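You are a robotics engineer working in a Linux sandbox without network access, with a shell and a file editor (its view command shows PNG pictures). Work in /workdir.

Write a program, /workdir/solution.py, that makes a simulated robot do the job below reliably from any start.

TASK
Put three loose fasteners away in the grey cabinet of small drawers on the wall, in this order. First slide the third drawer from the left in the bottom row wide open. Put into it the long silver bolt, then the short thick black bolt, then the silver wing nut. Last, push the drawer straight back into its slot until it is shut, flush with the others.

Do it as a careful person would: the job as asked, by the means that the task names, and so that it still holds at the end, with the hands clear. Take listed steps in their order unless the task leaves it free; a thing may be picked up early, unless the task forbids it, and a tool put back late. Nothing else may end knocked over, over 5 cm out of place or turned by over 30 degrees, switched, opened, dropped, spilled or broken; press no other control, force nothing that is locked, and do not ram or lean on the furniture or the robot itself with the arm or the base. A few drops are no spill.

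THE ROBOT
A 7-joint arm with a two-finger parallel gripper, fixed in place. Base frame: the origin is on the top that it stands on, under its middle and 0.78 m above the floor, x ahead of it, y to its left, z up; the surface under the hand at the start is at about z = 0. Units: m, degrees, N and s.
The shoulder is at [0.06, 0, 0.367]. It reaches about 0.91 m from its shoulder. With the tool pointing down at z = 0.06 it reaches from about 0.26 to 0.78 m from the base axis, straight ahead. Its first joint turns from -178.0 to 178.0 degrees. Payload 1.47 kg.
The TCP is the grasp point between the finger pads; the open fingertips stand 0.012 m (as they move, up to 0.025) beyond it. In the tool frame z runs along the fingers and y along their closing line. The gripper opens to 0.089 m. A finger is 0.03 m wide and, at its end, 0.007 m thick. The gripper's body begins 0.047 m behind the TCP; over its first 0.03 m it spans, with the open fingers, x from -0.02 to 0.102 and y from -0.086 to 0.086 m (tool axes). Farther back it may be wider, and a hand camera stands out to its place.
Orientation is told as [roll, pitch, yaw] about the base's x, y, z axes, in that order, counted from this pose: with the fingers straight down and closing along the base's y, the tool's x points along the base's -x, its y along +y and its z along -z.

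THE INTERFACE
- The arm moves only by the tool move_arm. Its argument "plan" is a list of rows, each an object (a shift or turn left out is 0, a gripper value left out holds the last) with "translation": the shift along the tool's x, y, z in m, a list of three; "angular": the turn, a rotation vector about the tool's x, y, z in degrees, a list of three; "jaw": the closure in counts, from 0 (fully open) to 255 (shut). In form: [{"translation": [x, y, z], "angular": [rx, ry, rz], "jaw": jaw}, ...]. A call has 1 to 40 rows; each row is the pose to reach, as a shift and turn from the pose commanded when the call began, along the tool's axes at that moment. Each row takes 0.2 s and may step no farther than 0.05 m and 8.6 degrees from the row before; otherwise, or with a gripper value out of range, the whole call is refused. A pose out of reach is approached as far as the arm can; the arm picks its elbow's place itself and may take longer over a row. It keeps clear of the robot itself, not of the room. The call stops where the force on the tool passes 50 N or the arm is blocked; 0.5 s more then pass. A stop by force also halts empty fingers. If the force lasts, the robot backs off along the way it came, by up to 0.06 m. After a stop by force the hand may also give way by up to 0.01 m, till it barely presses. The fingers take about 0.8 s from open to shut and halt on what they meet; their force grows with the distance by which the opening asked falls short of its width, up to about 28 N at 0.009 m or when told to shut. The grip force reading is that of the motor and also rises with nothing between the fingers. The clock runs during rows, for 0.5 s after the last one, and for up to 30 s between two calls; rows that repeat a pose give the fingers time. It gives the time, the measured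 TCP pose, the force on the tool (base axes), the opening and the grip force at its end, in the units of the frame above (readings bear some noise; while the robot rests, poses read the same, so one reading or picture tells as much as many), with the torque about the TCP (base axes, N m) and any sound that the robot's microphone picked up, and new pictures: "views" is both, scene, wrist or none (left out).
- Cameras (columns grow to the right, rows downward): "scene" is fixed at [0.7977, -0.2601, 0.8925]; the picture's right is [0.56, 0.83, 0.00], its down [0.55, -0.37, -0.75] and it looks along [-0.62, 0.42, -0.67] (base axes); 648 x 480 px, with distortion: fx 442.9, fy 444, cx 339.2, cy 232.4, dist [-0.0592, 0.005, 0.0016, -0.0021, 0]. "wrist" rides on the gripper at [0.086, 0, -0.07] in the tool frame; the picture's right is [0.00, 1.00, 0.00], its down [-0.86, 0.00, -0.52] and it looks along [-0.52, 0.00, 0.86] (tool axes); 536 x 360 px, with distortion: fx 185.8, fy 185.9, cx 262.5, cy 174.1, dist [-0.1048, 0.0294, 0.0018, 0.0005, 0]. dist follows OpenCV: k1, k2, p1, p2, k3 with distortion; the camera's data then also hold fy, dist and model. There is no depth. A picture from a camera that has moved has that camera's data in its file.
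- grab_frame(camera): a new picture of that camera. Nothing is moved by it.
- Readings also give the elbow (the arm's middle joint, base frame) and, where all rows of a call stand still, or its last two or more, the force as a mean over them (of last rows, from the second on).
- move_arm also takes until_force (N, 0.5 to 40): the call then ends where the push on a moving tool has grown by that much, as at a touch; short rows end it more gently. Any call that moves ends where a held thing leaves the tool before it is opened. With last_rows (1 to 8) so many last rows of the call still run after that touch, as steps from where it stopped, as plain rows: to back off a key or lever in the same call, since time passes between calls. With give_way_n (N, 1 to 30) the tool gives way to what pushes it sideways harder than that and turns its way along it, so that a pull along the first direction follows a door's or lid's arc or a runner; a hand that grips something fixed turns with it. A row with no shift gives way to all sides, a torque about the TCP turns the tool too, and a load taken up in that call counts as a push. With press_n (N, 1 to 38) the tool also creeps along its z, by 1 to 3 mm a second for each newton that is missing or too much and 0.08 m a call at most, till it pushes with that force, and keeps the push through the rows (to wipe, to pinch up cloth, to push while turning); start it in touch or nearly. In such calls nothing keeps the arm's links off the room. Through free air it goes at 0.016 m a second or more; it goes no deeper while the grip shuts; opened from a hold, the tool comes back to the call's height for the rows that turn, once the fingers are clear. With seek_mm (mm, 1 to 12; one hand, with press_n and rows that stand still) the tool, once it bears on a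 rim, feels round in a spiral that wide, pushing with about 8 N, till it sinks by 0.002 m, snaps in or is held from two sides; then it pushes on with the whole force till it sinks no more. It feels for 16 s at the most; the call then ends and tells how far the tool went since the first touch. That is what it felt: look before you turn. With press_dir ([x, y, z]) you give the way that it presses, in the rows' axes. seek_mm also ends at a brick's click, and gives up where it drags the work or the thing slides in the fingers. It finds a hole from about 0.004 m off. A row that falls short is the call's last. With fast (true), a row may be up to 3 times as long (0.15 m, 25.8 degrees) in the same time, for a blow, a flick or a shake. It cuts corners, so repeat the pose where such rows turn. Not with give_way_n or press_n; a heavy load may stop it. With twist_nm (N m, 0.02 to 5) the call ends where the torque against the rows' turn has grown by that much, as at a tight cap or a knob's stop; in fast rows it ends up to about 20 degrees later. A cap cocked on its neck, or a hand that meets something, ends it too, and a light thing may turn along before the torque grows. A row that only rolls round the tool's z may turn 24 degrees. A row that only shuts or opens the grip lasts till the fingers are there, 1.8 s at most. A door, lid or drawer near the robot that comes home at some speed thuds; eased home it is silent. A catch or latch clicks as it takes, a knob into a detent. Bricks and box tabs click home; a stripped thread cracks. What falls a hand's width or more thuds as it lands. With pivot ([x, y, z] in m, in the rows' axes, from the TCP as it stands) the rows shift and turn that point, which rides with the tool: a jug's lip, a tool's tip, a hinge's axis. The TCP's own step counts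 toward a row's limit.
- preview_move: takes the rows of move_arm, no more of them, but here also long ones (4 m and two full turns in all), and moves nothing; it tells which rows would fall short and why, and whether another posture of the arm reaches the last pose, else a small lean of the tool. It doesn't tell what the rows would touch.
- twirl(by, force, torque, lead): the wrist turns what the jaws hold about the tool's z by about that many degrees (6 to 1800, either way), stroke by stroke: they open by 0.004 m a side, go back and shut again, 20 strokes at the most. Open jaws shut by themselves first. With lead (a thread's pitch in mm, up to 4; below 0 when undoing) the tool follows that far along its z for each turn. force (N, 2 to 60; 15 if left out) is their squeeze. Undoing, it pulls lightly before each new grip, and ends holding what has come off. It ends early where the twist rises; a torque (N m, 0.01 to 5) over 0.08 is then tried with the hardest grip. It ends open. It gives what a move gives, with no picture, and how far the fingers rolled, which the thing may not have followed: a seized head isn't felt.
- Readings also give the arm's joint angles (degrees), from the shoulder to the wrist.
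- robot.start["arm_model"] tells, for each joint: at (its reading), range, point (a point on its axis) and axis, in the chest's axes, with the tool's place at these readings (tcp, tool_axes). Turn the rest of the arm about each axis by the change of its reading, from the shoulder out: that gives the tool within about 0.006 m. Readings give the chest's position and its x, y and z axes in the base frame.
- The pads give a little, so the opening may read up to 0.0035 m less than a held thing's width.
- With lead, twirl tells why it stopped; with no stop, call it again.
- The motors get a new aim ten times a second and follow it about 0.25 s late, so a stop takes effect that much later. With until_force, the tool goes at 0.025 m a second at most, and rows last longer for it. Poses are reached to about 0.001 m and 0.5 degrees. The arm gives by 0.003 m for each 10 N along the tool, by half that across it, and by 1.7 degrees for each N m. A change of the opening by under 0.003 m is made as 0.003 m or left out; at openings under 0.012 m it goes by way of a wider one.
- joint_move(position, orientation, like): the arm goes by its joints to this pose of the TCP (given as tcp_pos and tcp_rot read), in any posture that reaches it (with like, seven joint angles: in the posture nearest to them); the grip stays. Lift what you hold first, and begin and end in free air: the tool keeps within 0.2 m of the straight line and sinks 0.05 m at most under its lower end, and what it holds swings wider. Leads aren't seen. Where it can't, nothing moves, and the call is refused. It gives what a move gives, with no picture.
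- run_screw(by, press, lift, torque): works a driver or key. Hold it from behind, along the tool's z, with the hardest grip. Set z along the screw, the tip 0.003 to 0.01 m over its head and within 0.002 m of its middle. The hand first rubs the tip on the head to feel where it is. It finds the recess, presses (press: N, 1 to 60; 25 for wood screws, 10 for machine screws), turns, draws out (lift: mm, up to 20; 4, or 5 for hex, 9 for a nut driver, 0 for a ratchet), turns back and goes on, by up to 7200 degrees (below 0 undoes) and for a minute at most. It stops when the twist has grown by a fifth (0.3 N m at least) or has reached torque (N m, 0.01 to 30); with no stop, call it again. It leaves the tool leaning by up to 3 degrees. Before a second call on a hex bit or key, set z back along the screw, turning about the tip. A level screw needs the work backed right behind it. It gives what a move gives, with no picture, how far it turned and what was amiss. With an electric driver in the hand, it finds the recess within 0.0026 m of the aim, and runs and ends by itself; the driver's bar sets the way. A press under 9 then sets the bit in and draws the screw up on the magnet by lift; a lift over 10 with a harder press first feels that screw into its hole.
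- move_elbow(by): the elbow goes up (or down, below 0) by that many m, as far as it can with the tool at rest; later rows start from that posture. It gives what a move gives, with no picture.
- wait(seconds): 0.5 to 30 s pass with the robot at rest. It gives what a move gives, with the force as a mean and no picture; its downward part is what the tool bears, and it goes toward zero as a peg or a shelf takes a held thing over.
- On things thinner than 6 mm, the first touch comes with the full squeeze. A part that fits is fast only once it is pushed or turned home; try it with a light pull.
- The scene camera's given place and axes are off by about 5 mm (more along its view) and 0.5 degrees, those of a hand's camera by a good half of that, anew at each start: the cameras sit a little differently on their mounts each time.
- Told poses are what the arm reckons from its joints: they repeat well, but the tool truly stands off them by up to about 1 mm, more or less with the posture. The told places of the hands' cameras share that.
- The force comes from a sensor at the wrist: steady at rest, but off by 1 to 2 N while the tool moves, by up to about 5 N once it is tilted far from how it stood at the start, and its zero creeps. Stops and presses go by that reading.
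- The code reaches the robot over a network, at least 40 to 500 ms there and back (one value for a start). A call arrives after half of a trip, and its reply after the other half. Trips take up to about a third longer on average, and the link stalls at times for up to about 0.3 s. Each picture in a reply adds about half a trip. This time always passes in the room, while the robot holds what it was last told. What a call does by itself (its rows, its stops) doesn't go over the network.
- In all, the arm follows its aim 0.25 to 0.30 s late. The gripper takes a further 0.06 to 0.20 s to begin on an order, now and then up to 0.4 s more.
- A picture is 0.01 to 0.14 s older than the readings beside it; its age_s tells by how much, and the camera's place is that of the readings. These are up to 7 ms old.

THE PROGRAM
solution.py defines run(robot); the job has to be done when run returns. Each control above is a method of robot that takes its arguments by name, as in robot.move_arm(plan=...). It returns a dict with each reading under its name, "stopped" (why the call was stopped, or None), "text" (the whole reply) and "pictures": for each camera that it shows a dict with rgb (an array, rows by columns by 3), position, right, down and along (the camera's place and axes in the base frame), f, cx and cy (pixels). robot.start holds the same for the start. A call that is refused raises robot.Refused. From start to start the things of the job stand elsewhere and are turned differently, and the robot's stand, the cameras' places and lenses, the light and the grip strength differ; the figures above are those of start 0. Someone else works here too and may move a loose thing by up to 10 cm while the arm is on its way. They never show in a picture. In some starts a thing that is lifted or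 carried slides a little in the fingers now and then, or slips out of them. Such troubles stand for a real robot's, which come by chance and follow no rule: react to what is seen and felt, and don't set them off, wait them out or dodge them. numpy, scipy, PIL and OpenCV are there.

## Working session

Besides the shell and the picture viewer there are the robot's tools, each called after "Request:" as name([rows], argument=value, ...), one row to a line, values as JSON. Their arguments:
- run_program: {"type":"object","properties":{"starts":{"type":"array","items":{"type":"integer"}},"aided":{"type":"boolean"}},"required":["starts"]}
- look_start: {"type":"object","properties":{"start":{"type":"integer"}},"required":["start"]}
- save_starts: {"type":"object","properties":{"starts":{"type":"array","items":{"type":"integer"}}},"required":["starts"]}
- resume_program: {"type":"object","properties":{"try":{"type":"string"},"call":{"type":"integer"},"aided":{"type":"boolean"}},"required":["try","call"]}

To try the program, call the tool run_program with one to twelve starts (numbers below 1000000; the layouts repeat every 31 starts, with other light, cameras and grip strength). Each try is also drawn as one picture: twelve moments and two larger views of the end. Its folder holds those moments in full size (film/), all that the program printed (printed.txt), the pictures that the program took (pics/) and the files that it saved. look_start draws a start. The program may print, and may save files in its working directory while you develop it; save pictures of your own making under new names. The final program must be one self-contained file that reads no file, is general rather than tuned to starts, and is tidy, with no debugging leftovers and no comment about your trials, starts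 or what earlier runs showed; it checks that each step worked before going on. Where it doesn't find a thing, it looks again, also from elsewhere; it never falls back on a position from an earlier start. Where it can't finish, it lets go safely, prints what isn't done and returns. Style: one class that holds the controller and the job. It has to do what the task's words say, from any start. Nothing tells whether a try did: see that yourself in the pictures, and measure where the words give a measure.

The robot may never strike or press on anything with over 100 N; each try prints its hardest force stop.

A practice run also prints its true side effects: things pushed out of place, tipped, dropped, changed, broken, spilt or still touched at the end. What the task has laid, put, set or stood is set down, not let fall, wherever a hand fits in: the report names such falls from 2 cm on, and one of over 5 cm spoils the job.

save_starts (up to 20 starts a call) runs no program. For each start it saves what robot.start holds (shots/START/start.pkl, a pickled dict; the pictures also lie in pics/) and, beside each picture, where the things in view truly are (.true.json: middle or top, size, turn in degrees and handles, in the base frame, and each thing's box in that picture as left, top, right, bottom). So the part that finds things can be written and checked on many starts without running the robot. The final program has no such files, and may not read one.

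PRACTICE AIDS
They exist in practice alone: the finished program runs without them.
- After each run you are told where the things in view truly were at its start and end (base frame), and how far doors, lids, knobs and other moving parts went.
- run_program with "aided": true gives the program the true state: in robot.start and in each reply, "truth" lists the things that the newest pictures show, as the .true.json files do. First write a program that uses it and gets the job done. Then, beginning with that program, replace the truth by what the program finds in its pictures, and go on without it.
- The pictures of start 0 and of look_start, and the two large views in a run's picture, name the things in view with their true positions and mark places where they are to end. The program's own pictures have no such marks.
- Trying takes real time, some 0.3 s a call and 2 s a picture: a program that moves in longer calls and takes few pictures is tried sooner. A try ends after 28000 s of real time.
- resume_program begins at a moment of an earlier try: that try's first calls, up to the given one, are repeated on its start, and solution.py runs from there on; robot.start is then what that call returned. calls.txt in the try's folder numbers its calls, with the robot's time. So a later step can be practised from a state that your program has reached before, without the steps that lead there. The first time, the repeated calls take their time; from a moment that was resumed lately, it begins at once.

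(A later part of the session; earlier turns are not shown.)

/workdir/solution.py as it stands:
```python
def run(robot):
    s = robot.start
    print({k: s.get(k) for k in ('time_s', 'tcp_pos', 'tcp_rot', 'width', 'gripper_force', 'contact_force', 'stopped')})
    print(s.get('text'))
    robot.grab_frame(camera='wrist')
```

```bash
cd /workdir && cp final_keep.py solution.py && md5sum solution.py core_v8.py runs/040_start234/solution.py && python3 -c "import ast;ast.parse(open('solution.py').read());print('parses')" && cat > t61.py <<'E'
import glob,json,numpy as np
for run in sorted(glob.glob('runs/03[89]_*')+glob.glob('runs/040_*')):
    C=[l.split() for l in open(run+'/calls.txt')]
    T=[float(c[1]) for c in C]
    done=0
    for i,c in enumerate(C):
        if c[-1]!='preview_move': continue
        n=0
        while C[i+1+n][-1]=='move_arm': n+=1
        if not n: continue
        if C[i+1+n][-1]=='grab_frame': done+=1; continue
        print(run[5:],['long','black','nut'][min(done,2)],i+1,n,np.round(np.diff(T[i:i+n+1]),1))
E
python3 t61.py; echo; echo "a clean pick for comparison:"; sed -n 35,49p runs/040_start231/calls.txt | awk 'NR>1{printf "%.1f ",$2-p}{p=$2}'
```

```text
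89e7599450bd3a2c370dab57c4108289  solution.py
89e7599450bd3a2c370dab57c4108289  core_v8.py
89e7599450bd3a2c370dab57c4108289  runs/040_start234/solution.py
parses
038_start220 nut 83 8 [2.5 5.2 3.2 1.7 1.6 1.7 2.6 1.8]
038_start238 long 38 8 [1.5 4.9 2.9 1.5 1.3 1.2 2.3 1.5]
038_start238 long 51 7 [1.5 4.9 2.9 1.5 1.5 1.5 1.6]
038_start238 long 63 7 [1.5 4.6 3.  1.4 1.5 1.6 1.9]
038_start239 long 35 8 [1.5 4.8 2.8 1.4 1.2 1.4 2.2 1.4]
038_start242 nut 79 8 [1.4 4.9 2.9 1.4 1.5 1.4 2.3 1.4]
038_start246 long 38 8 [1.5 5.  3.  1.6 1.4 1.6 2.4 1.7]
039_start222 long 38 7 [1.4 4.6 2.8 1.4 1.4 2.2 1.8]
039_start222 nut 92 8 [1.4 4.8 2.8 1.5 1.4 1.4 2.2 1.4]
039_start224 long 35 8 [1.6 5.  3.1 1.7 1.6 1.7 2.5 1.6]
039_start224 long 48 7 [1.7 5.  3.1 1.6 1.5 2.2 2.3]
039_start225 nut 77 8 [1.5 4.8 2.9 1.5 1.3 1.2 2.3 1.4]
039_start226 long 38 8 [1.6 5.1 3.  1.7 1.4 1.4 2.5 1.7]
039_start227 long 37 8 [1.4 4.7 2.9 1.4 1.4 1.1 2.2 1.4]
040_start229 long 35 8 [1.3 4.6 2.8 1.4 1.3 1.2 2.2 1.4]
040_start229 nut 90 10 [1.4 4.6 2.2 1.4 2.8 1.4 1.2 2.5 2.  1.8]
040_start233 long 38 7 [1.4 4.9 3.  1.4 1.5 2.2 2. ]
040_start233 long 50 7 [1.5 4.6 3.  1.4 1.5 2.  1.9]
040_start233 long 62 7 [1.4 4.7 3.1 1.4 1.3 1.9 1.9]
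040_start233 long 74 8 [1.5 4.7 3.  1.5 2.2 2.5 2.1 1.7]
040_start234 long 35 7 [1.6 4.8 3.  1.6 1.4 1.9 1.7]
040_start234 long 47 7 [1.6 5.  3.  1.6 1.4 1.7 1.8]
040_start234 long 59 7 [2.2 5.  3.  1.5 1.4 1.6 1.8]
040_start236 nut 77 8 [1.4 4.8 2.8 1.4 1.6 1.2 2.2 1.3]
040_start245 nut 79 8 [1.4 4.8 2.9 1.5 1.2 1.2 2.2 1.4]

a clean pick for comparison:
1.5 4.9 3.0 1.5 1.5 2.3 3.6 2.3 4.7 2.5 1.1 3.1 1.8 0.1 
```

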